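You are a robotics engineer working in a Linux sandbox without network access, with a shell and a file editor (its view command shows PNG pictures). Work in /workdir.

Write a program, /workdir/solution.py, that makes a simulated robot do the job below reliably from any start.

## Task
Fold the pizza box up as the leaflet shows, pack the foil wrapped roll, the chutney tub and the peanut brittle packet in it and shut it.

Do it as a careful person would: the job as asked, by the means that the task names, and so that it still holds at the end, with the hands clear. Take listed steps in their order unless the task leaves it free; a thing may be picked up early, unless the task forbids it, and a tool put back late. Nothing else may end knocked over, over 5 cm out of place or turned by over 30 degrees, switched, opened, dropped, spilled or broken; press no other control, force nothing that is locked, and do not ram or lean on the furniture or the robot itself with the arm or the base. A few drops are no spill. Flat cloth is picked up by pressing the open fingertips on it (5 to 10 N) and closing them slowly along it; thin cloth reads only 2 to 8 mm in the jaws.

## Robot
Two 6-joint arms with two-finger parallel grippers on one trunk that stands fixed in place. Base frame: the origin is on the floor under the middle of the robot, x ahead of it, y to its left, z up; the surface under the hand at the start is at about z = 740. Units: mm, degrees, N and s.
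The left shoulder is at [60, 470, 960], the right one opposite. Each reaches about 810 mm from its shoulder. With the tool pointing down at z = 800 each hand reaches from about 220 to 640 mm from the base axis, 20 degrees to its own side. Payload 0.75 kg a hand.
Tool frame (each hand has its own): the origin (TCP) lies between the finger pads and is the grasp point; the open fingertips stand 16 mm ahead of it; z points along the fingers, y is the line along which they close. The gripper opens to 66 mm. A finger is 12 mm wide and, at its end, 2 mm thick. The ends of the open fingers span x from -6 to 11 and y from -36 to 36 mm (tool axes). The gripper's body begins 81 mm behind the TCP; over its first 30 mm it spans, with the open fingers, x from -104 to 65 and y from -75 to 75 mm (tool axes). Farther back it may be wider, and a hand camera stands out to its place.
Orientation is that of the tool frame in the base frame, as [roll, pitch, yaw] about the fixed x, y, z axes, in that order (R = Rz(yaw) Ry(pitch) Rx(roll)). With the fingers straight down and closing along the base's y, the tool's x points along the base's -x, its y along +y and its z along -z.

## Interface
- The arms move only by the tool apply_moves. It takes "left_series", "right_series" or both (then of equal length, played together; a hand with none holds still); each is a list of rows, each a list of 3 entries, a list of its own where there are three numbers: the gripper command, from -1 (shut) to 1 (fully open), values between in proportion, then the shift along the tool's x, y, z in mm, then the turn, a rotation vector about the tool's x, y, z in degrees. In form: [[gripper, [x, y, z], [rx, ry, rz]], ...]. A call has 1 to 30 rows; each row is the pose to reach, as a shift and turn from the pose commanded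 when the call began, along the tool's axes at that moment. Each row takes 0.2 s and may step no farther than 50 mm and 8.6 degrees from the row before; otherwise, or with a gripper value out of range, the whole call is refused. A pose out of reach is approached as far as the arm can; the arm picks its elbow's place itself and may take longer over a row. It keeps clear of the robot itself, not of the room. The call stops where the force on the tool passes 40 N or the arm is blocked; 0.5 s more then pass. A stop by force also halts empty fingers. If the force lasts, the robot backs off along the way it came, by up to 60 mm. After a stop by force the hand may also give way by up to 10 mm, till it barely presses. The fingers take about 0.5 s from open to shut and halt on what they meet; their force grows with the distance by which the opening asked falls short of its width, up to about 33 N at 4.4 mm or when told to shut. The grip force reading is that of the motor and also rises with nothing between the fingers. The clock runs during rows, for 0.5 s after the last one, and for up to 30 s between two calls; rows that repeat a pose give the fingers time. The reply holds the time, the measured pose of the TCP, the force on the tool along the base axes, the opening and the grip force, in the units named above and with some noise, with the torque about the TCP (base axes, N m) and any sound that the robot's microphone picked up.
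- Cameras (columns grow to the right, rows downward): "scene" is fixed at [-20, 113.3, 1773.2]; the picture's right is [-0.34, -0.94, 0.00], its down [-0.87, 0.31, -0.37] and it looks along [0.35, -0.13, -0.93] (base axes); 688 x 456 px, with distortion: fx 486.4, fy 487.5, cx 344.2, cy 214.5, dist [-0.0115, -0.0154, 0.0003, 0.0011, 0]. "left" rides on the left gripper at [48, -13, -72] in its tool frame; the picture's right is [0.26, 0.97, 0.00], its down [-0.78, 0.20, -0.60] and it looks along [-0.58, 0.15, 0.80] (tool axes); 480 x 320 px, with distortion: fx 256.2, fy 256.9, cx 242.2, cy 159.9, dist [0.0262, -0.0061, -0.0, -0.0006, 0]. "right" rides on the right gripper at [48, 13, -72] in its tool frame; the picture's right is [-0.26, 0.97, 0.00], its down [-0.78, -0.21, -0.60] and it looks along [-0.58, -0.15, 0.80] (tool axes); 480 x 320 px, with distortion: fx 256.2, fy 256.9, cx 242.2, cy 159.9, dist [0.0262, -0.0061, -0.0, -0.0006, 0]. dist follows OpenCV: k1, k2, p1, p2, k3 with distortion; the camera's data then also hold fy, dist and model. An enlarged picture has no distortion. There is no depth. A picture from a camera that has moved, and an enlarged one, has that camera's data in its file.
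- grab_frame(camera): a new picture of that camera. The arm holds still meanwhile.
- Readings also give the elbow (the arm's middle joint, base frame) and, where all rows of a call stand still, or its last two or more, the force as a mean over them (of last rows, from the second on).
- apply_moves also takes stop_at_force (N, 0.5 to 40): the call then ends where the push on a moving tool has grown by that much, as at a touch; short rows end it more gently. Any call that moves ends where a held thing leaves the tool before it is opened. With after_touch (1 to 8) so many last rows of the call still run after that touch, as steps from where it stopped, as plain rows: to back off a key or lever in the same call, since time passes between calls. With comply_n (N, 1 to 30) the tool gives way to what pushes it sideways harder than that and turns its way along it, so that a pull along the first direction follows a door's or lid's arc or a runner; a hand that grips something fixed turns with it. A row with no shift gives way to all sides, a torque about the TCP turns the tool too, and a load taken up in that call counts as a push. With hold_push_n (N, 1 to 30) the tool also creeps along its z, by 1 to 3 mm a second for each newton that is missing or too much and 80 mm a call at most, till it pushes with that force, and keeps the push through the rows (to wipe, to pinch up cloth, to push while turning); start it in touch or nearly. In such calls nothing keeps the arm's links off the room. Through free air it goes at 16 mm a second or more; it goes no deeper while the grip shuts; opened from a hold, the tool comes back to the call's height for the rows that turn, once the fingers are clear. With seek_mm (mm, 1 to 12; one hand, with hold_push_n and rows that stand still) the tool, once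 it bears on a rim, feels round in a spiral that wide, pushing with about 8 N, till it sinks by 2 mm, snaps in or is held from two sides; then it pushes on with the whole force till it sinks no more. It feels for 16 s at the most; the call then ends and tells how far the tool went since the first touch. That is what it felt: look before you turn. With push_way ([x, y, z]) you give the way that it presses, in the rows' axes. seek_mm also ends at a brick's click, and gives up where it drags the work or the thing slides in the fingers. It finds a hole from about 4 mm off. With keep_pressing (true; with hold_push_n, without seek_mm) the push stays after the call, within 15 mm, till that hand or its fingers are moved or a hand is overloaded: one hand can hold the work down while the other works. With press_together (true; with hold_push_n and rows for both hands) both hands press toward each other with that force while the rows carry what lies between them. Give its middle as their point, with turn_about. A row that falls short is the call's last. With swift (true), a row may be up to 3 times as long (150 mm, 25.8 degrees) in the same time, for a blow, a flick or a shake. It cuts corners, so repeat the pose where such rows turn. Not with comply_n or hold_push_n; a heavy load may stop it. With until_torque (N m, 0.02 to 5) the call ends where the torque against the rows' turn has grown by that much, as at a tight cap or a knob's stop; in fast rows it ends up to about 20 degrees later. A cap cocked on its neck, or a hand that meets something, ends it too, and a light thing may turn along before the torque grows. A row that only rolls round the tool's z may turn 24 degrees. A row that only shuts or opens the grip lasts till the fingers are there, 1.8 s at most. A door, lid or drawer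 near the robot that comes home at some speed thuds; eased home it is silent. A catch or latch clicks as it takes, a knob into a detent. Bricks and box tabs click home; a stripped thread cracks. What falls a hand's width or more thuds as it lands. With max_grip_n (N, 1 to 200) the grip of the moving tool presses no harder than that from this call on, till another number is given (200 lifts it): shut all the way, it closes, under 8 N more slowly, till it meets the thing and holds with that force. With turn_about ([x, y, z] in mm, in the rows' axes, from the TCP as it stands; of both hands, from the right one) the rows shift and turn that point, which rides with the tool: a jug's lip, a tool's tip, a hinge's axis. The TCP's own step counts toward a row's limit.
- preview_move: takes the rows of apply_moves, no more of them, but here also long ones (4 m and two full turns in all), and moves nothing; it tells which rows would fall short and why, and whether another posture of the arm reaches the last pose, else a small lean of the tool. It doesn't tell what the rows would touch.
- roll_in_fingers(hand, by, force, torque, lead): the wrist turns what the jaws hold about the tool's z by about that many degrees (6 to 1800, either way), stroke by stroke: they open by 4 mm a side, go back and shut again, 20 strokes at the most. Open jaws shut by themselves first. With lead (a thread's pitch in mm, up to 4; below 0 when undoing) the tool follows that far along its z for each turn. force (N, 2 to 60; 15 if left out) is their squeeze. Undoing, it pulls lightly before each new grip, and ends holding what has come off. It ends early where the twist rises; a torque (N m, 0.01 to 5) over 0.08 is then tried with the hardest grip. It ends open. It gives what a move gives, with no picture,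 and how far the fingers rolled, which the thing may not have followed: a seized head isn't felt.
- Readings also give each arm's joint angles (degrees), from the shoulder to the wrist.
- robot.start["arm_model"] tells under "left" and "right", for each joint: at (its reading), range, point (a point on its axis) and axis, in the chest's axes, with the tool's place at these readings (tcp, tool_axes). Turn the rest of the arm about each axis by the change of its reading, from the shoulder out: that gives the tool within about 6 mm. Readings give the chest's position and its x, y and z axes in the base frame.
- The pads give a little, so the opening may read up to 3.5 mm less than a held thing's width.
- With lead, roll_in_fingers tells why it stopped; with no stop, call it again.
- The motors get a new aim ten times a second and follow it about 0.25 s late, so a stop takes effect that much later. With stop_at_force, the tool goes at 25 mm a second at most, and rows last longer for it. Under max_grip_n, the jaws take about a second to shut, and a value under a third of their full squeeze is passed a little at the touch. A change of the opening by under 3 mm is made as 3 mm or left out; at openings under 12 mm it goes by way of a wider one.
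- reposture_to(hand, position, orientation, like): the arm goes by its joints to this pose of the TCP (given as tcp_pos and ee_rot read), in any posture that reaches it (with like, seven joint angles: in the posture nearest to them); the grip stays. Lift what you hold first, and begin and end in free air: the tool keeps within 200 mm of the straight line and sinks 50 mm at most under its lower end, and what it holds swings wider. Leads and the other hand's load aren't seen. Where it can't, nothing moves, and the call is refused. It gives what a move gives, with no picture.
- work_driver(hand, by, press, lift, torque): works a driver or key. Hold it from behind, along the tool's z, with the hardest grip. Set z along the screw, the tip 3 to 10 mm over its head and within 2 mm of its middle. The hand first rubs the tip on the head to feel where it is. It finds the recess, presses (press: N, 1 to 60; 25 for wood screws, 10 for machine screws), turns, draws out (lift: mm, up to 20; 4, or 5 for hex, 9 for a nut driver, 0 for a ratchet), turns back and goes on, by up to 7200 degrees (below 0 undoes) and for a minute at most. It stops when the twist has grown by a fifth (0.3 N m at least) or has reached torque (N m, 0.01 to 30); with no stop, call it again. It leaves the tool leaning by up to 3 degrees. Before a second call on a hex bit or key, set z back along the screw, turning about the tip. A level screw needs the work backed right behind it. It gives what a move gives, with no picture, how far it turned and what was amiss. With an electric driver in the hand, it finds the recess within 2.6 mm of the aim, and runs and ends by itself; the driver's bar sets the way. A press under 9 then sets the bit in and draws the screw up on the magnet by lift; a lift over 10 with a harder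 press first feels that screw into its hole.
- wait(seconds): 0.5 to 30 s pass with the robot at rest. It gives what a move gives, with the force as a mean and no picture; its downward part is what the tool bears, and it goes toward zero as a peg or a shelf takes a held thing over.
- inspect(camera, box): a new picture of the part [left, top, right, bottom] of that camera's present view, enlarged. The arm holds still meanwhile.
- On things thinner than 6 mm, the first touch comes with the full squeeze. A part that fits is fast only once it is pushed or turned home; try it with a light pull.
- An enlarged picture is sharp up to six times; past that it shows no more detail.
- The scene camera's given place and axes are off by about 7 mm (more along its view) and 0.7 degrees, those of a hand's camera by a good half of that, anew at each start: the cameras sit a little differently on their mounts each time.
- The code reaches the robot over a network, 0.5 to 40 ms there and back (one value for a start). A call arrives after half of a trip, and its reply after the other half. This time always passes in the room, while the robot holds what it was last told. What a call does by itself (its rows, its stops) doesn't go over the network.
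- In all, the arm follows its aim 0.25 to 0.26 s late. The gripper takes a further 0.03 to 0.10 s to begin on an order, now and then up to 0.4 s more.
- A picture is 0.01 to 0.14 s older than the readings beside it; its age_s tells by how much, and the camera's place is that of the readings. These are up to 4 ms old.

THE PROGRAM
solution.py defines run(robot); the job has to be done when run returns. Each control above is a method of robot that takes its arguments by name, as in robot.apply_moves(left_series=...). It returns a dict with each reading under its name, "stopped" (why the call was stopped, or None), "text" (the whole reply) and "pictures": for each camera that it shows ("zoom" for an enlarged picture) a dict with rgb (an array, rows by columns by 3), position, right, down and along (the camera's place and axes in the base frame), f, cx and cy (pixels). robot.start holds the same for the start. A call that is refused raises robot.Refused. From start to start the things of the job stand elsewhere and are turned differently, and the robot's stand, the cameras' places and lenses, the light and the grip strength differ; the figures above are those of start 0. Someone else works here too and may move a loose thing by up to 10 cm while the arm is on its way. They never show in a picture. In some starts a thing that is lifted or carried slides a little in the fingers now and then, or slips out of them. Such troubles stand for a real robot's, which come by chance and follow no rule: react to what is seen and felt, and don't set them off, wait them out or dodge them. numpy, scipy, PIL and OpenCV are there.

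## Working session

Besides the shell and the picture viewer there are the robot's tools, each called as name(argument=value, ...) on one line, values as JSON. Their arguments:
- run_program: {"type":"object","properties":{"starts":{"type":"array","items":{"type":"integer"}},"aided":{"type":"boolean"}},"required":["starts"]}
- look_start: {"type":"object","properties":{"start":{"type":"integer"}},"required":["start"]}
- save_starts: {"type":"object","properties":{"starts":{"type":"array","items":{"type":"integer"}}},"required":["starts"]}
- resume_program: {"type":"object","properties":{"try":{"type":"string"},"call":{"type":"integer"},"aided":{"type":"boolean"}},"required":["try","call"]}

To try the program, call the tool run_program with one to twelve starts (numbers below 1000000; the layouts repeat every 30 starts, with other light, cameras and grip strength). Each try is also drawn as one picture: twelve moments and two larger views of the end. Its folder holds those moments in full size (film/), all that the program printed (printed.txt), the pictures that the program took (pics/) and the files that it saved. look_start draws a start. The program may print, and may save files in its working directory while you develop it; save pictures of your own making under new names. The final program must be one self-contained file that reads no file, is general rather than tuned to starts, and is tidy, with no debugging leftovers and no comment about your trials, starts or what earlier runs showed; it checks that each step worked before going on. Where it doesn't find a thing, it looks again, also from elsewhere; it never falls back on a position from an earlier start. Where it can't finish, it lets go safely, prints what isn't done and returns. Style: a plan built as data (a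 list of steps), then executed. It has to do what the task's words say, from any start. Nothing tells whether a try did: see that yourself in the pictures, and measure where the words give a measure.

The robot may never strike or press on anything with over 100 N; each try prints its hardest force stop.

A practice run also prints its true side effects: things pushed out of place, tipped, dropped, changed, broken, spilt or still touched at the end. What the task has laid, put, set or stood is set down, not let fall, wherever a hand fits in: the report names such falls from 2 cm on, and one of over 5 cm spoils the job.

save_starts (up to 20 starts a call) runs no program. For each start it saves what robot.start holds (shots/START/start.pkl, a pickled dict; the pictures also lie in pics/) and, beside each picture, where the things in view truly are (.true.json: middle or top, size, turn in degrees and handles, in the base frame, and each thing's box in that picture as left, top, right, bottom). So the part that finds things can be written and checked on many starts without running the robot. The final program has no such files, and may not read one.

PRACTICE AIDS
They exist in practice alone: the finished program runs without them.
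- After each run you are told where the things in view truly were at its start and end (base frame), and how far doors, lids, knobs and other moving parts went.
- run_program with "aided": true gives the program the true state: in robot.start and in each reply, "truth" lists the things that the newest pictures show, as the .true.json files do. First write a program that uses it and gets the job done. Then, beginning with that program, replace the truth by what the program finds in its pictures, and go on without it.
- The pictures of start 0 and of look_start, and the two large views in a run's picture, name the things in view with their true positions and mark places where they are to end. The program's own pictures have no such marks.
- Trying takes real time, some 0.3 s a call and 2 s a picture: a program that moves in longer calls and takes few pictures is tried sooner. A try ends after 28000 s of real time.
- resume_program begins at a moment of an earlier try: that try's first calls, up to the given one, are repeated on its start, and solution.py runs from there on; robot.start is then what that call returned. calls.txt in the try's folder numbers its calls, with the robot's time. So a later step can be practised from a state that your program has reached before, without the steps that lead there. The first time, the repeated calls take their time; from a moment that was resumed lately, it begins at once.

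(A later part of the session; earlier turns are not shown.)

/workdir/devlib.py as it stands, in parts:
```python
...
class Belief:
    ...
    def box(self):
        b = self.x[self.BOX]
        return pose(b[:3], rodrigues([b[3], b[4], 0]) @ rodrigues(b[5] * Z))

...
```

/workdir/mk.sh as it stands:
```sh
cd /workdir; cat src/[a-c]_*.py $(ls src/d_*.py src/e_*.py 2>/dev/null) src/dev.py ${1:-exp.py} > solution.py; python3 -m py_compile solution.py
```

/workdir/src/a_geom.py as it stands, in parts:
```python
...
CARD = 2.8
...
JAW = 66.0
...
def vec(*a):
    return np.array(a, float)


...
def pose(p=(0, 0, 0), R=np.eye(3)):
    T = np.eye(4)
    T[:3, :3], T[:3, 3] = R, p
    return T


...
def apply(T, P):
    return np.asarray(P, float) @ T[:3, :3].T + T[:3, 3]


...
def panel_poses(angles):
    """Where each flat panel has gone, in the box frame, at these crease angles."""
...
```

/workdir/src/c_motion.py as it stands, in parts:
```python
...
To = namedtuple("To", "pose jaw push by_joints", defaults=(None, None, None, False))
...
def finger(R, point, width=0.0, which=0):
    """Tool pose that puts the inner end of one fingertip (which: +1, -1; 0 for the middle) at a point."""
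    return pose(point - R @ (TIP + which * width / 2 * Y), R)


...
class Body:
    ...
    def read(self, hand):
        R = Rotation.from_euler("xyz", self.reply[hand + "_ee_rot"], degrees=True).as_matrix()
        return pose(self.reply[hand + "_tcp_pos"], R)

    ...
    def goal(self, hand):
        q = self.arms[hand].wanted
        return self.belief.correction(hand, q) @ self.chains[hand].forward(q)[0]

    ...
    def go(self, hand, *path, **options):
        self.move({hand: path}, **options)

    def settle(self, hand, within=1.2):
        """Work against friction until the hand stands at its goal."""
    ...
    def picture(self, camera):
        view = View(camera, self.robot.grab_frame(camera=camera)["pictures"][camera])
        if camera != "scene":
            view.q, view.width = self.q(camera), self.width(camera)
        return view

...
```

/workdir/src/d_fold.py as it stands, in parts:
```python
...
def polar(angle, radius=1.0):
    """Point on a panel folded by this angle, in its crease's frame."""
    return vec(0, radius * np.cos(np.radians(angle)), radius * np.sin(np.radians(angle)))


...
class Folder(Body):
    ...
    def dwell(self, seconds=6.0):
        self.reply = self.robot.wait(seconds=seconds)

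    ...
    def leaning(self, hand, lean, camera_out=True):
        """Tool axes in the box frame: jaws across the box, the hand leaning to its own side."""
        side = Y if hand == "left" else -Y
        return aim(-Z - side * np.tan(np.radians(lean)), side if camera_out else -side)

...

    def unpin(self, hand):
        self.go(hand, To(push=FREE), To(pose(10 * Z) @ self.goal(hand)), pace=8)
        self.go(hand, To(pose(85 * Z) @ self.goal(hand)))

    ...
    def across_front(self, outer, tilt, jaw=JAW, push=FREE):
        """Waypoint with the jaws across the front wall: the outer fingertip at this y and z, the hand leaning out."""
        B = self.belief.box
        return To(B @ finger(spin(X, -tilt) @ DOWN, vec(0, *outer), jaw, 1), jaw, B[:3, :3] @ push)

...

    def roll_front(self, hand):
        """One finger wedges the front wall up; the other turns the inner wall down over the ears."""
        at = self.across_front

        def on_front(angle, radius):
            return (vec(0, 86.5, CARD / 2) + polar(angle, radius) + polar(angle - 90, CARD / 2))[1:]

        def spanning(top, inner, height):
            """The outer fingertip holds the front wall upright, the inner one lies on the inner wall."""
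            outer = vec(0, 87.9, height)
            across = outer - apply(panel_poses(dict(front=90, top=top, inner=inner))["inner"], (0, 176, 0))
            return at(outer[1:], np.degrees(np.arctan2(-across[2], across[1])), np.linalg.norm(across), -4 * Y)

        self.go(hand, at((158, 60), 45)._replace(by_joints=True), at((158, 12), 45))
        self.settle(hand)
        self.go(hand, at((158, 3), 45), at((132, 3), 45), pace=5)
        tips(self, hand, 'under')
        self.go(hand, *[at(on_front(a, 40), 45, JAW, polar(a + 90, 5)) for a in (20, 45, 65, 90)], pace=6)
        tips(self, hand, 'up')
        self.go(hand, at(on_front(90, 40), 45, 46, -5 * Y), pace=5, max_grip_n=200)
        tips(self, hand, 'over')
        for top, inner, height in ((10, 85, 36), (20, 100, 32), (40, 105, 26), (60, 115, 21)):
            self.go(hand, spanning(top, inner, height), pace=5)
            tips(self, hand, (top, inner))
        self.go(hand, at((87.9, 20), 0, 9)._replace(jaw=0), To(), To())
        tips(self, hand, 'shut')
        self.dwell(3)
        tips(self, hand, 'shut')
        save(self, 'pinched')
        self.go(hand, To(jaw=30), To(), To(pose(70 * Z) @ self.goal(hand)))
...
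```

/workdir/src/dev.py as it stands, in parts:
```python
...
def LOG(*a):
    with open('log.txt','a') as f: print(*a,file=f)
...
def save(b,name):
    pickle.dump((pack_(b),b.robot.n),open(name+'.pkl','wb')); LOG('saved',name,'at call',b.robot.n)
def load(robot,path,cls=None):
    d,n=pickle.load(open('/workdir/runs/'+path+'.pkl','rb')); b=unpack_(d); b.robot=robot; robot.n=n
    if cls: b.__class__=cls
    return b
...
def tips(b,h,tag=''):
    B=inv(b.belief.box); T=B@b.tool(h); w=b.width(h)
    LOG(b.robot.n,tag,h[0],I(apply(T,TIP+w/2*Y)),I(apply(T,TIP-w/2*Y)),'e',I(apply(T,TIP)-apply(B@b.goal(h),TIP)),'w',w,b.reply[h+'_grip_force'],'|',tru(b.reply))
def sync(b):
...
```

resume_program(try="040_start28", call=150, aided=true)

```text
start 28: the program ran to its end; ended at 390 s after 31 calls; force stops 0; side effects: snack box is still touched; picture: runs/041_start28/film.png
truly, at the start (base frame, mm): pizza box middle [367.0, -97.0, 741.0], turned -177.0 degrees; foil wrapped roll middle [512.0, 101.0, 752.0], turned -179.0 degrees; pizza box inside top [367.0, -99.0, 743.0], turned -177.0 degrees; chutney tub middle [312.0, 158.0, 752.0], turned 116.0 degrees; peanut brittle packet middle [435.0, 197.0, 749.0], turned -162.0 degrees; pizza box right side middle [260.0, -103.0, 741.0], turned to -0.0 degrees (shut 90.0, open 0.0); pizza box back wall middle [374.0, -209.0, 741.0], turned to -0.0 degrees (shut 90.0, open 0.0); pizza box right back ear middle [267.0, -215.0, 741.0], turned to 0.0 degrees (shut 90.0, open 0.0); pizza box front wall middle [361.0, 15.0, 741.0], turned to -0.0 degrees (shut 90.0, open 0.0); pizza box left side middle [474.0, -91.0, 741.0], turned to -0.0 degrees (shut 90.0, open 0.0); pizza box right front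 ear middle [254.0, 9.0, 741.0], turned to -0.0 degrees (shut 90.0, open 0.0); pizza box wall top middle [359.0, 44.0, 741.0], turned to -0.0 degrees (shut 90.0, open 0.0); pizza box left back ear middle [480.0, -202.0, 741.0], turned to 0.0 degrees (shut 90.0, open 0.0); pizza box inner wall middle [357.0, 73.0, 741.0], turned to -0.0 degrees (shut 90.0, open 0.0); pizza box lid middle [380.0, -316.0, 741.0], turned to 0.0 degrees (shut 90.0, open 0.0); pizza box left front ear middle [467.0, 22.0, 741.0], turned to -0.0 degrees (shut 90.0, open 0.0)
truly, at the end (base frame, mm): pizza box middle [361.0, -105.0, 741.0], turned -179.0 degrees; foil wrapped roll middle [512.0, 101.0, 752.0], turned -179.0 degrees; pizza box inside top [361.0, -107.0, 743.0], turned -179.0 degrees; chutney tub middle [312.0, 158.0, 752.0], turned 116.0 degrees; peanut brittle packet middle [435.0, 197.0, 749.0], turned -162.0 degrees; pizza box inner wall middle [359.0, -2.0, 804.0], turned to 80.8 degrees (shut 90.0, open 0.0); pizza box right back ear middle [307.0, -191.0, 770.0], turned to 86.3 degrees (shut 90.0, open 0.0); pizza box wall top middle [359.0, 15.0, 784.0], turned to 5.6 degrees (shut 90.0, open 0.0); pizza box left back ear middle [419.0, -189.0, 770.0], turned to 86.7 degrees (shut 90.0, open 0.0); pizza box back wall middle [363.0, -218.0, 741.0], turned to 0.1 degrees (shut 90.0, open 0.0); pizza box right side middle [277.0, -107.0, 767.0], turned to 84.1 degrees (shut 90.0, open 0.0); pizza box front wall middle [359.0, -3.0, 762.0], turned to 51.4 degrees (shut 90.0, open 0.0); pizza box left side middle [446.0, -104.0, 767.0], turned to 83.3 degrees (shut 90.0, open 0.0); pizza box left front ear middle [415.0, -19.0, 770.0], turned to 86.2 degrees (shut 90.0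, open 0.0); pizza box right front ear middle [305.0, -20.0, 770.0], turned to 83.7 degrees (shut 90.0, open 0.0); pizza box lid middle [365.0, -325.0, 742.0], turned to -0.1 degrees (shut 90.0, open 0.0)
truly, parts that move: pizza box right side turns from 90 (shut) to 0 (open) degrees: -0 at the start, -0 to 143 on the way, 84.1 at the end; pizza box back wall turns from 90 (shut) to 0 (open) degrees: -0 at the start, -0 to 0.1 on the way, 0.1 at the end; pizza box right back ear turns from 90 (shut) to 0 (open) degrees: 0 at the start, -18.8 to 147.9 on the way, 86.3 at the end; pizza box front wall turns from 90 (shut) to 0 (open) degrees: -0 at the start, -0 to 90.7 on the way, 51.4 at the end; pizza box left side turns from 90 (shut) to 0 (open) degrees: -0 at the start, -0 to 142 on the way, 83.3 at the end; pizza box right front ear turns from 90 (shut) to 0 (open) degrees: -0 at the start, -18.9 to 144.5 on the way, 83.7 at the end; pizza box wall top turns from 90 (shut) to 0 (open) degrees: -0 at the start, -0.4 to 17.1 on the way, 5.6 at the end; pizza box left back ear turns from 90 (shut) to 0 (open) degrees: 0 at the start, -15.7 to 148.2 on the way, 86.7 at the end
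```

```bash
cd /workdir && cut -c1-150 $(ls -d runs/* | tail -1)/log.txt
```

```text
155 under l -2,179,18 -2,123,50 e -2,1,-2 w 64.0 0.4 | 361,-104,741 1 t0 ns=82 fs=82 front=5 top=2 inner=23 nfe=84 ffe=86 nbe=86 fbe=87 
156 (15, 30) l -2,167,46 -2,111,78 e -2,2,-4 w 64.0 0.5 | front=14 top=7 inner=32 
157 (28, 42) l -3,147,66 -2,91,97 e -2,3,-3 w 64.3 1.3 | front=26 top=10 inner=39 
158 (38, 55) l -2,126,77 -2,70,109 e -2,3,0 w 64.3 1.4 | front=38 top=13 inner=46 
159 (36, 80) l -1,112,71 0,56,103 e 0,2,1 w 64.0 0.4 | inner=66 
160 (28, 105) l -1,106,56 -1,51,88 e -1,1,1 w 64.0 0.4 | front=30 inner=95 
161 (18, 125) l -1,106,41 -1,51,73 e -1,1,1 w 64.0 0.2 | front=20 inner=118 
162 (10, 140) l -1,106,29 -1,51,61 e -1,1,1 w 63.8 0.1 | 361,-105,741 1 t0 front=12 top=10 inner=135 
163 curl l -1,107,28 -1,51,60 e -1,1,0 w 63.8 0.1 | top=9 inner=137 
164 off l -3,164,70 -4,108,102 e -3,-1,-1 w 64.0 0.2 | front=16 top=2 inner=80 
saved creased at call 164
169 under l 0,133,5 0,87,50 e 0,1,1 w 64.0 0.0 | 
170 up l 2,88,43 2,43,88 e 2,1,1 w 64.3 1.1 | front=88 nfe=89 ffe=89 
171 over l 1,88,41 1,56,74 e 1,0,0 w 46.0 0.7 | 
172 (10, 85) l 2,86,39 2,52,61 e 2,-2,3 w 40.3 0.7 | front=90 inner=85 
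173 (20, 100) l 3,86,37 3,54,50 e 3,-2,6 w 34.0 0.6 | top=4 inner=103 nfe=92 ffe=92 
174 (40, 105) l 3,85,37 3,59,45 e 3,-4,12 w 27.3 8.9 | top=8 inner=112 ffe=90 
175 (60, 115) l 3,85,37 3,63,45 e 3,-8,18 w 23.1 29.1 | top=9 inner=115 nfe=90 
176 shut l 3,85,41 3,65,42 e 3,-9,22 w 19.9 26.1 | ns=84 fs=84 top=17 
177 shut l 3,85,41 3,69,41 e 3,-7,21 w 16.2 19.9 | 361,-106,741 1 t0 ns=86 fs=86 inner=126 
saved pinched at call 177
178 off l 0,97,93 0,67,94 e 0,-1,3 w 30.0 0.1 | 361,-105,741 1 t0 fs=83 front=51 top=6 inner=81 nfe=84 ffe=86 
saved front at call 181
```

```bash
cd /workdir
python3 - <<'E'
s=open('src/d_fold.py').read()
s=s.replace('''    def unpin(self''','''    def hold_sides(self, hand):
        """Lay the fingers on the back ears and press: that stands both side walls upright and pins the box."""
        R, B = self.leaning(hand, 55, False), self.belief.box
        self.go(hand, To(B @ finger(R, vec(0, -60, 110)), JAW, by_joints=True), To(B @ finger(R, vec(0, -60, 62))))
        self.settle(hand)
        self.go(hand, To(B @ finger(R, vec(0, -60, 45))), To(push=-20 * Z), pace=5)
        tips(self, hand, 'hold')

    def unpin(self''')
s=s.replace('(0, 176, 0))','(0, 179, 0))')
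s=s.replace("((10, 85, 36), (20, 100, 32), (40, 105, 26), (60, 115, 21))","((3, 85, 38), (5, 102, 35), (8, 120, 30), (12, 138, 24), (30, 132, 21), (60, 115, 20))")
open('src/d_fold.py','w').write(s)
E
cat > exp.py <<'E'
def main(robot):
    b=load(robot,'041_start28/creased',Folder); bel=b.belief; h='right'
    b.unpin(h); b.hold_sides(h); b.picture('scene'); sync(b)
    save(b,'held')
    try: b.roll_front('left')
    except Trouble as e: LOG(e)
    b.picture('scene'); b.picture('left'); b.picture('right')
    save(b,'front')
E
sh mk.sh
```

```text
(no output)
```

resume_program(try="041_start28", call=164, aided=true)

```text
start 28: the program ran to its end; ended at 402 s after 24 calls; force stops 0; side effects: snack box right back ear is still touched; snack box left back ear is still touched; picture: runs/042_start28/film.png
truly, at the start (base frame, mm): pizza box middle [367.0, -97.0, 741.0], turned -177.0 degrees; foil wrapped roll middle [512.0, 101.0, 752.0], turned -179.0 degrees; pizza box inside top [367.0, -99.0, 743.0], turned -177.0 degrees; chutney tub middle [312.0, 158.0, 752.0], turned 116.0 degrees; peanut brittle packet middle [435.0, 197.0, 749.0], turned -162.0 degrees; pizza box right side middle [260.0, -103.0, 741.0], turned to -0.0 degrees (shut 90.0, open 0.0); pizza box back wall middle [374.0, -209.0, 741.0], turned to -0.0 degrees (shut 90.0, open 0.0); pizza box right back ear middle [267.0, -215.0, 741.0], turned to 0.0 degrees (shut 90.0, open 0.0); pizza box front wall middle [361.0, 15.0, 741.0], turned to -0.0 degrees (shut 90.0, open 0.0); pizza box left side middle [474.0, -91.0, 741.0], turned to -0.0 degrees (shut 90.0, open 0.0); pizza box right front ear middle [254.0, 9.0, 741.0], turned to -0.0 degrees (shut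 90.0, open 0.0); pizza box wall top middle [359.0, 44.0, 741.0], turned to -0.0 degrees (shut 90.0, open 0.0); pizza box left back ear middle [480.0, -202.0, 741.0], turned to 0.0 degrees (shut 90.0, open 0.0); pizza box inner wall middle [357.0, 73.0, 741.0], turned to -0.0 degrees (shut 90.0, open 0.0); pizza box lid middle [380.0, -316.0, 741.0], turned to 0.0 degrees (shut 90.0, open 0.0); pizza box left front ear middle [467.0, 22.0, 741.0], turned to -0.0 degrees (shut 90.0, open 0.0)
truly, at the end (base frame, mm): pizza box middle [361.0, -105.0, 742.0], turned -179.0 degrees; foil wrapped roll middle [512.0, 101.0, 752.0], turned -179.0 degrees; pizza box inside top [361.0, -106.0, 744.0], turned -179.0 degrees; chutney tub middle [312.0, 158.0, 752.0], turned 116.0 degrees; peanut brittle packet middle [435.0, 197.0, 749.0], turned -162.0 degrees; pizza box inner wall middle [359.0, -6.0, 803.0], turned to 80.8 degrees (shut 90.0, open 0.0); pizza box left back ear middle [418.0, -188.0, 769.0], turned to 88.0 degrees (shut 90.0, open 0.0); pizza box right back ear middle [308.0, -190.0, 769.0], turned to 87.7 degrees (shut 90.0, open 0.0); pizza box back wall middle [363.0, -217.0, 741.0], turned to 0.5 degrees (shut 90.0, open 0.0); pizza box wall top middle [358.0, 15.0, 786.0], turned to 14.9 degrees (shut 90.0, open 0.0); pizza box front wall middle [359.0, -2.0, 763.0], turned to 51.7 degrees (shut 90.0, open 0.0); pizza box right front ear middle [305.0, -20.0, 770.0], turned to 84.4 degrees (shut 90.0, open 0.0); pizza box left side middle [444.0, -103.0, 768.0], turned to 86.0 degrees (shut 90.0, open 0.0); pizza box right side middle [278.0, -107.0, 768.0], turned to 86.3 degrees (shut 90.0, open 0.0); pizza box lid middle [366.0, -324.0, 742.0],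 turned to -0.1 degrees (shut 90.0, open 0.0); pizza box left lid wing middle [462.0, -325.0, 742.0], turned to 0.0 degrees (shut 90.0, open 0.0)
truly, parts that move: pizza box right side turns from 90 (shut) to 0 (open) degrees: -0 at the start, -0 to 86.7 on the way, 86.3 at the end; pizza box back wall turns from 90 (shut) to 0 (open) degrees: -0 at the start, -0 to 1.1 on the way, 0.5 at the end; pizza box right back ear turns from 90 (shut) to 0 (open) degrees: 0 at the start, 0 to 89.9 on the way, 87.7 at the end; pizza box front wall turns from 90 (shut) to 0 (open) degrees: -0 at the start, -0 to 90.4 on the way, 51.7 at the end; pizza box left side turns from 90 (shut) to 0 (open) degrees: -0 at the start, -0 to 86.7 on the way, 86 at the end; pizza box right front ear turns from 90 (shut) to 0 (open) degrees: -0 at the start, -0 to 90.1 on the way, 84.4 at the end; pizza box wall top turns from 90 (shut) to 0 (open) degrees: -0 at the start, -0.4 to 32.2 on the way, 14.9 at the end; pizza box left back ear turns from 90 (shut) to 0 (open) degrees: 0 at the start, 0 to 90.5 on the way, 88 at the end
```

```bash
cd /workdir && cut -c1-150 $(ls -d runs/* | tail -1)/log.txt
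```

```text
169 hold r 34,-58,50 -30,-59,49 e 2,2,5 w 63.6 0.0 | 361,-104,741 1 t0 ns=84 fs=81 front=16 inner=80 nfe=84 ffe=86 nbe=88 fbe=89 
saved held at call 170
174 under l 2,134,4 2,88,49 e 2,2,0 w 64.0 0.1 | 
175 up l 6,91,45 6,46,90 e 6,4,3 w 64.3 0.9 | 361,-104,743 1 t1 front=82 nfe=88 ffe=88 
176 over l 5,91,44 5,58,76 e 5,3,2 w 46.0 0.4 | 
177 (3, 85) l 5,89,41 5,53,65 e 5,2,3 w 43.3 1.2 | 361,-104,741 1 t0 front=85 inner=84 
178 (5, 102) l 5,89,39 5,52,55 e 5,0,4 w 40.3 0.0 | 361,-105,741 1 t0 top=3 inner=98 
179 (8, 120) l 5,86,36 5,55,45 e 5,-2,6 w 31.7 0.4 | front=90 top=5 inner=111 nfe=90 ffe=90 
180 (12, 138) l 5,85,36 5,62,43 e 5,-4,12 w 24.4 12.5 | fs=83 top=10 inner=117 
181 (30, 132) l 5,85,36 5,65,43 e 5,-5,16 w 21.2 18.4 | top=13 inner=119 
182 (60, 115) l 5,85,36 5,68,39 e 5,-6,17 w 17.4 32.3 | fs=85 top=23 
183 shut l 5,85,36 5,70,37 e 5,-6,17 w 14.5 23.3 | ns=86 top=30 inner=124 fbe=88 
184 shut l 5,85,36 5,71,37 e 5,-6,16 w 13.7 20.4 | top=32 
saved pinched at call 184
185 off l 0,98,93 0,69,93 e 0,0,3 w 29.6 0.0 | 361,-105,742 1 t0 front=52 top=15 inner=81 nfe=84 ffe=86 
saved front at call 188
```

```bash
cd /workdir && python3 - <<'E'
s=open('src/d_fold.py').read()
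s=s.replace("""To(push=-20 * Z), pace=5)
        tips(self, hand, 'hold')""","""To(push=-12 * Z), pace=5)
        self.go(hand, To(jaw=58), To(jaw=52), To(jaw=46), To(push=-20 * Z), pace=5)
        tips(self, hand, 'hold')""")
open('src/d_fold.py','w').write(s)
E
sh mk.sh
```

```text
(no output)
```

resume_program(try="041_start28", call=164, aided=true)

```text
start 28: the program ran to its end; ended at 401 s after 24 calls; force stops 0; side effects: snack box roll is still touched; snack box inner is still touched; snack box right back ear is still touched; snack box left back ear is still touched; picture: runs/043_start28/film.png
truly, at the start (base frame, mm): pizza box middle [367.0, -97.0, 741.0], turned -177.0 degrees; foil wrapped roll middle [512.0, 101.0, 752.0], turned -179.0 degrees; pizza box inside top [367.0, -99.0, 743.0], turned -177.0 degrees; chutney tub middle [312.0, 158.0, 752.0], turned 116.0 degrees; peanut brittle packet middle [435.0, 197.0, 749.0], turned -162.0 degrees; pizza box right side middle [260.0, -103.0, 741.0], turned to -0.0 degrees (shut 90.0, open 0.0); pizza box back wall middle [374.0, -209.0, 741.0], turned to -0.0 degrees (shut 90.0, open 0.0); pizza box right back ear middle [267.0, -215.0, 741.0], turned to 0.0 degrees (shut 90.0, open 0.0); pizza box front wall middle [361.0, 15.0, 741.0], turned to -0.0 degrees (shut 90.0, open 0.0); pizza box left side middle [474.0, -91.0, 741.0], turned to -0.0 degrees (shut 90.0, open 0.0); pizza box right front ear middle [254.0, 9.0, 741.0], turned to -0.0 degrees (shut 90.0, open 0.0); pizza box wall top middle [359.0, 44.0, 741.0], turned to -0.0 degrees (shut 90.0, open 0.0); pizza box left back ear middle [480.0, -202.0, 741.0], turned to 0.0 degrees (shut 90.0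, open 0.0); pizza box inner wall middle [357.0, 73.0, 741.0], turned to -0.0 degrees (shut 90.0, open 0.0); pizza box lid middle [380.0, -316.0, 741.0], turned to 0.0 degrees (shut 90.0, open 0.0); pizza box left front ear middle [467.0, 22.0, 741.0], turned to -0.0 degrees (shut 90.0, open 0.0)
truly, at the end (base frame, mm): pizza box middle [358.0, -97.0, 789.0], turned -179.0 degrees; foil wrapped roll middle [512.0, 101.0, 752.0], turned -179.0 degrees; pizza box inside top [358.0, -99.0, 789.0], turned -179.0 degrees; chutney tub middle [312.0, 158.0, 752.0], turned 116.0 degrees; peanut brittle packet middle [435.0, 197.0, 749.0], turned -162.0 degrees; pizza box front wall middle [356.0, -13.0, 858.0], turned to 35.4 degrees (shut 90.0, open 0.0); pizza box back wall middle [360.0, -196.0, 742.0], turned to 29.7 degrees (shut 90.0, open 0.0); pizza box left front ear middle [409.0, -37.0, 855.0], turned to 86.9 degrees (shut 90.0, open 0.0); pizza box inner wall middle [356.0, -23.0, 899.0], turned to 83.0 degrees (shut 90.0, open 0.0); pizza box left back ear middle [413.0, -182.0, 765.0], turned to 84.6 degrees (shut 90.0, open 0.0); pizza box right back ear middle [307.0, -184.0, 765.0], turned to 85.6 degrees (shut 90.0, open 0.0); pizza box right front ear middle [304.0, -39.0, 855.0], turned to 86.4 degrees (shut 90.0, open 0.0); pizza box left side middle [440.0, -108.0, 810.0], turned to 89.8 degrees (shut 90.0, open 0.0); pizza box right side middle [277.0, -113.0, 810.0], turned to 90.3 degrees (shut 90.0, open 0.0); pizza box lid middle [363.0, -303.0, 741.0], turned to 1.9 degrees (shut 90.0, open 0.0); pizza box left lid wing middle [460.0, -304.0, 742.0], turned to 0.1 degrees (shut 90.0, open 0.0)
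truly, parts that move: pizza box right side turns from 90 (shut) to 0 (open) degrees: -0 at the start, -0 to 90.9 on the way, 90.3 at the end; pizza box back wall turns from 90 (shut) to 0 (open) degrees: -0 at the start, -0 to 29.7 on the way, 29.7 at the end; pizza box right back ear turns from 90 (shut) to 0 (open) degrees: 0 at the start, 0 to 96.3 on the way, 85.6 at the end; pizza box front wall turns from 90 (shut) to 0 (open) degrees: -0 at the start, -0 to 63.1 on the way, 35.4 at the end; pizza box left side turns from 90 (shut) to 0 (open) degrees: -0 at the start, -0 to 90.9 on the way, 89.8 at the end; pizza box right front ear turns from 90 (shut) to 0 (open) degrees: -0 at the start, -0 to 88.5 on the way, 86.4 at the end; pizza box wall top turns from 90 (shut) to 0 (open) degrees: -0 at the start, -0 to 2.1 on the way, 1.6 at the end; pizza box left back ear turns from 90 (shut) to 0 (open) degrees: 0 at the start, 0 to 95.7 on the way, 84.6 at the end
```

```bash
cd /workdir && cut -c1-150 $(ls -d runs/* | tail -1)/log.txt
```

```text
170 hold r 24,-61,43 -20,-61,43 e 2,-1,-2 w 44.5 0.2 | 361,-104,741 1 t0 ns=89 fs=88 front=16 inner=80 nfe=84 ffe=86 nbe=86 fbe=87 
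saved held at call 171
174 under l 0,132,4 0,86,49 e 0,0,0 w 64.0 0.0 | 
175 up l 5,91,42 5,46,88 e 5,4,0 w 64.5 1.4 | 361,-106,760 1 t13 fs=90 front=25 back=13 nbe=95 fbe=95 
176 over l 0,88,42 1,56,75 e 0,0,1 w 46.2 0.4 | 361,-107,762 1 t14 front=22 
177 (3, 85) l 1,88,38 1,51,63 e 1,0,1 w 43.7 1.5 | 361,-107,761 1 t13 front=32 nfe=86 
178 (5, 102) l 2,87,35 2,51,51 e 2,-1,0 w 39.9 1.2 | 361,-107,762 1 t14 front=39 
179 (8, 120) l 2,88,32 2,56,42 e 2,-1,3 w 33.2 4.9 | 361,-106,761 1 t13 front=47 nfe=87 
180 (12, 138) l 2,92,24 2,61,33 e 2,-1,2 w 32.5 31.5 | 361,-106,757 1 t11 top=2 inner=82 back=11 nbe=93 fbe=92 
181 (30, 132) l 2,93,20 2,62,29 e 2,-2,1 w 32.5 31.4 | 361,-106,756 1 t9 
182 (60, 115) l 1,95,22 1,63,27 e 1,-3,4 w 32.5 30.8 | 361,-105,756 1 t10 front=54 ffe=88 fbe=90 
183 shut l 1,96,24 1,64,24 e 1,-4,4 w 31.7 28.0 | 360,-105,755 2 t9 front=63 inner=79 back=9 nbe=90 
184 shut l 1,95,24 1,64,24 e 1,-4,4 w 31.5 27.8 | ns=91 fbe=89 
saved pinched at call 184
185 off l -1,97,88 -1,66,89 e -1,-2,-1 w 31.3 8.3 | 358,-97,788 1 t31 front=36 inner=83 back=29 lid=2 nbe=86 fbe=85 
saved front at call 188
```

```bash
cd /workdir
python3 - <<'E'
s=open('src/d_fold.py').read()
a=s.index('    def roll_front')
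s=s[:a]+'''    def on_front(self, angle, radius, tilt=45, jaw=JAW, force=0.0):
        point = vec(0, 86.5, CARD / 2) + polar(angle, radius) + polar(angle - 90, CARD / 2)
        return self.across_front(point[1:], tilt, jaw, polar(angle + 90, force))

    def raise_front(self, hand):
        """Wedge a finger under the front wall and stand it up against the ears."""
        at = self.across_front
        self.go(hand, at((158, 60), 45)._replace(by_joints=True), at((158, 12), 45))
        self.settle(hand)
        self.go(hand, at((158, 3), 45), at((132, 3), 45), pace=5)
        tips(self, hand, 'under')
        self.go(hand, *[self.on_front(angle, 40, force=4) for angle in (20, 45, 65, 92)], pace=6)
        self.dwell(4)
        tips(self, hand, 'up')
        self.go(hand, self.on_front(65, 42), self.on_front(35, 48), pace=10)

    def lock_front(self, hand):
        """One finger holds the front wall upright; the other turns the inner wall down over the ears."""
        def spanning(top, inner, height):
            outer = vec(0, 87.9, height)
            across = outer - apply(panel_poses(dict(front=90, top=top, inner=inner))["inner"], (0, 179, 0))
            return self.across_front(outer[1:], np.degrees(np.arctan2(-across[2], across[1])), np.linalg.norm(across), -3 * Y)

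        self.go(hand, self.on_front(35, 48), self.on_front(55, 47), self.on_front(72, 43, force=2), self.on_front(90, 38, force=3), pace=5)
        tips(self, hand, 'up')
        self.go(hand, self.on_front(90, 38, jaw=46, force=3), pace=5, max_grip_n=200)
        for top, inner, height in ((3, 85, 36), (5, 102, 33), (8, 120, 29), (12, 138, 24), (30, 132, 21), (60, 115, 20)):
            self.go(hand, spanning(top, inner, height), pace=5)
            tips(self, hand, (top, inner))
        self.go(hand, self.across_front((87.9, 20), 0, 9)._replace(jaw=0), To(), To())
        tips(self, hand, 'shut')
        self.dwell(3)
        tips(self, hand, 'shut')
        save(self, 'pinched')
        self.go(hand, To(jaw=30), To(), To(pose(70 * Z) @ self.goal(hand)))
        tips(self, hand, 'off')
'''
open('src/d_fold.py','w').write(s)
E
cat > exp.py <<'E'
def main(robot):
    b=load(robot,'041_start28/creased',Folder); bel=b.belief; h='right'
    b.raise_front('left')
    b.unpin(h); b.hold_sides(h); b.picture('scene'); sync(b)
    save(b,'held')
    try: b.lock_front('left')
    except Trouble as e: LOG(e)
    b.picture('scene'); b.picture('left'); b.picture('right')
    save(b,'front')
E
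sh mk.sh
```

```text
(no output)
```

resume_program(try="041_start28", call=164, aided=true)

```text
start 28: the program ran to its end; ended at 412 s after 27 calls; force stops 0; side effects: snack box right back ear is still touched; snack box left back ear is still touched; picture: runs/044_start28/film.png
truly, at the start (base frame, mm): pizza box middle [367.0, -97.0, 741.0], turned -177.0 degrees; foil wrapped roll middle [512.0, 101.0, 752.0], turned -179.0 degrees; pizza box inside top [367.0, -99.0, 743.0], turned -177.0 degrees; chutney tub middle [312.0, 158.0, 752.0], turned 116.0 degrees; peanut brittle packet middle [435.0, 197.0, 749.0], turned -162.0 degrees; pizza box right side middle [260.0, -103.0, 741.0], turned to -0.0 degrees (shut 90.0, open 0.0); pizza box back wall middle [374.0, -209.0, 741.0], turned to -0.0 degrees (shut 90.0, open 0.0); pizza box right back ear middle [267.0, -215.0, 741.0], turned to 0.0 degrees (shut 90.0, open 0.0); pizza box front wall middle [361.0, 15.0, 741.0], turned to -0.0 degrees (shut 90.0, open 0.0); pizza box left side middle [474.0, -91.0, 741.0], turned to -0.0 degrees (shut 90.0, open 0.0); pizza box right front ear middle [254.0, 9.0, 741.0], turned to -0.0 degrees (shut 90.0, open 0.0); pizza box wall top middle [359.0, 44.0, 741.0], turned to -0.0 degrees (shut 90.0, open 0.0); pizza box left back ear middle [480.0, -202.0, 741.0], turned to 0.0 degrees (shut 90.0, open 0.0); pizza box inner wall middle [357.0, 73.0, 741.0], turned to -0.0 degrees (shut 90.0, open 0.0); pizza box lid middle [380.0, -316.0, 741.0], turned to 0.0 degrees (shut 90.0, open 0.0); pizza box left front ear middle [467.0, 22.0, 741.0], turned to -0.0 degrees (shut 90.0, open 0.0)
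truly, at the end (base frame, mm): pizza box middle [360.0, -108.0, 744.0], turned -179.0 degrees; foil wrapped roll middle [512.0, 101.0, 752.0], turned -179.0 degrees; pizza box inside top [361.0, -110.0, 746.0], turned -179.0 degrees; chutney tub middle [312.0, 158.0, 752.0], turned 116.0 degrees; peanut brittle packet middle [435.0, 197.0, 749.0], turned -162.0 degrees; pizza box right back ear middle [310.0, -193.0, 766.0], turned to 89.9 degrees (shut 90.0, open 0.0); pizza box inner wall middle [359.0, -13.0, 805.0], turned to 82.9 degrees (shut 90.0, open 0.0); pizza box left back ear middle [414.0, -191.0, 766.0], turned to 90.0 degrees (shut 90.0, open 0.0); pizza box back wall middle [363.0, -221.0, 741.0], turned to 1.8 degrees (shut 90.0, open 0.0); pizza box wall top middle [358.0, 9.0, 791.0], turned to 19.2 degrees (shut 90.0, open 0.0); pizza box front wall middle [359.0, -7.0, 767.0], turned to 52.2 degrees (shut 90.0, open 0.0); pizza box right side middle [280.0, -111.0, 770.0], turned to 92.0 degrees (shut 90.0, open 0.0); pizza box left side middle [441.0, -108.0, 770.0], turned to 91.4 degrees (shut 90.0, open 0.0); pizza box lid middle [365.0, -328.0, 742.0], turned to -0.1 degrees (shut 90.0, open 0.0); pizza box right lid wing middle [268.0, -333.0, 742.0], turned to 0.1 degrees (shut 90.0, open 0.0); pizza box left lid wing middle [462.0, -329.0, 742.0], turned to 0.0 degrees (shut 90.0, open 0.0)
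truly, parts that move: pizza box right side turns from 90 (shut) to 0 (open) degrees: -0 at the start, -0 to 92 on the way, 92 at the end; pizza box back wall turns from 90 (shut) to 0 (open) degrees: -0 at the start, -0 to 1.8 on the way, 1.8 at the end; pizza box right back ear turns from 90 (shut) to 0 (open) degrees: 0 at the start, 0 to 90.4 on the way, 89.9 at the end; pizza box front wall turns from 90 (shut) to 0 (open) degrees: -0 at the start, -0 to 90.7 on the way, 52.2 at the end; pizza box left side turns from 90 (shut) to 0 (open) degrees: -0 at the start, -0 to 91.4 on the way, 91.4 at the end; pizza box right front ear turns from 90 (shut) to 0 (open) degrees: -0 at the start, -0 to 91.7 on the way, 89.6 at the end; pizza box wall top turns from 90 (shut) to 0 (open) degrees: -0 at the start, -0 to 44.2 on the way, 19.2 at the end; pizza box left back ear turns from 90 (shut) to 0 (open) degrees: 0 at the start, 0 to 91.4 on the way, 90 at the end
```

```bash
cd /workdir && cut -c1-150 $(ls -d runs/* | tail -1)/log.txt
```

```text
167 under l 2,131,4 2,86,49 e 2,0,0 w 64.0 0.0 | 361,-105,741 1 t0 ns=82 fs=82 front=16 inner=80 nfe=84 ffe=86 nbe=86 fbe=87 
169 up l 4,86,42 5,41,88 e 4,0,0 w 64.3 1.4 | front=91 nfe=92 ffe=92 
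175 hold r 24,-61,42 -22,-61,42 e 1,-1,-3 w 45.8 0.0 | 361,-104,741 1 t0 ns=92 fs=90 front=49 nfe=88 ffe=88 
saved held at call 176
177 up l 4,88,41 5,43,86 e 5,1,1 w 64.0 0.1 | front=88 ffe=90 
179 (3, 85) l 4,87,37 4,50,64 e 4,-1,2 w 45.6 0.2 | 362,-106,741 1 t0 front=86 inner=84 nfe=90 nbe=88 fbe=89 
180 (5, 102) l 3,85,36 4,49,54 e 4,-3,3 w 39.7 0.1 | front=89 top=3 inner=97 
181 (8, 120) l 4,85,34 4,54,44 e 4,-3,5 w 33.2 0.5 | top=4 inner=114 
STOP 182 stopped in row 2 (left hand): the held thing left the tool; the commanded pose is now the measured one
183 (12, 138) l 5,82,32 5,61,38 e 5,-6,8 w 21.4 2.4 | 362,-108,741 0 t0 top=6 inner=134 
184 (30, 132) l 3,81,34 3,65,39 e 3,-7,13 w 16.8 7.5 | 361,-109,743 1 t1 top=8 inner=141 nbe=90 fbe=91 
185 (60, 115) l 3,80,35 3,66,38 e 3,-9,16 w 14.5 16.7 | top=16 inner=139 
186 shut l 2,81,33 2,69,34 e 2,-8,13 w 11.8 32.5 | 361,-109,742 1 t0 top=31 inner=133 fbe=89 
187 shut l 3,81,32 3,71,33 e 3,-8,13 w 9.4 33.2 | top=44 inner=128 nbe=89 
saved pinched at call 187
188 off l 2,94,104 2,63,105 e 2,-5,14 w 30.2 0.0 | 360,-108,744 1 t2 front=52 top=19 inner=83 back=2 
saved front at call 191
```

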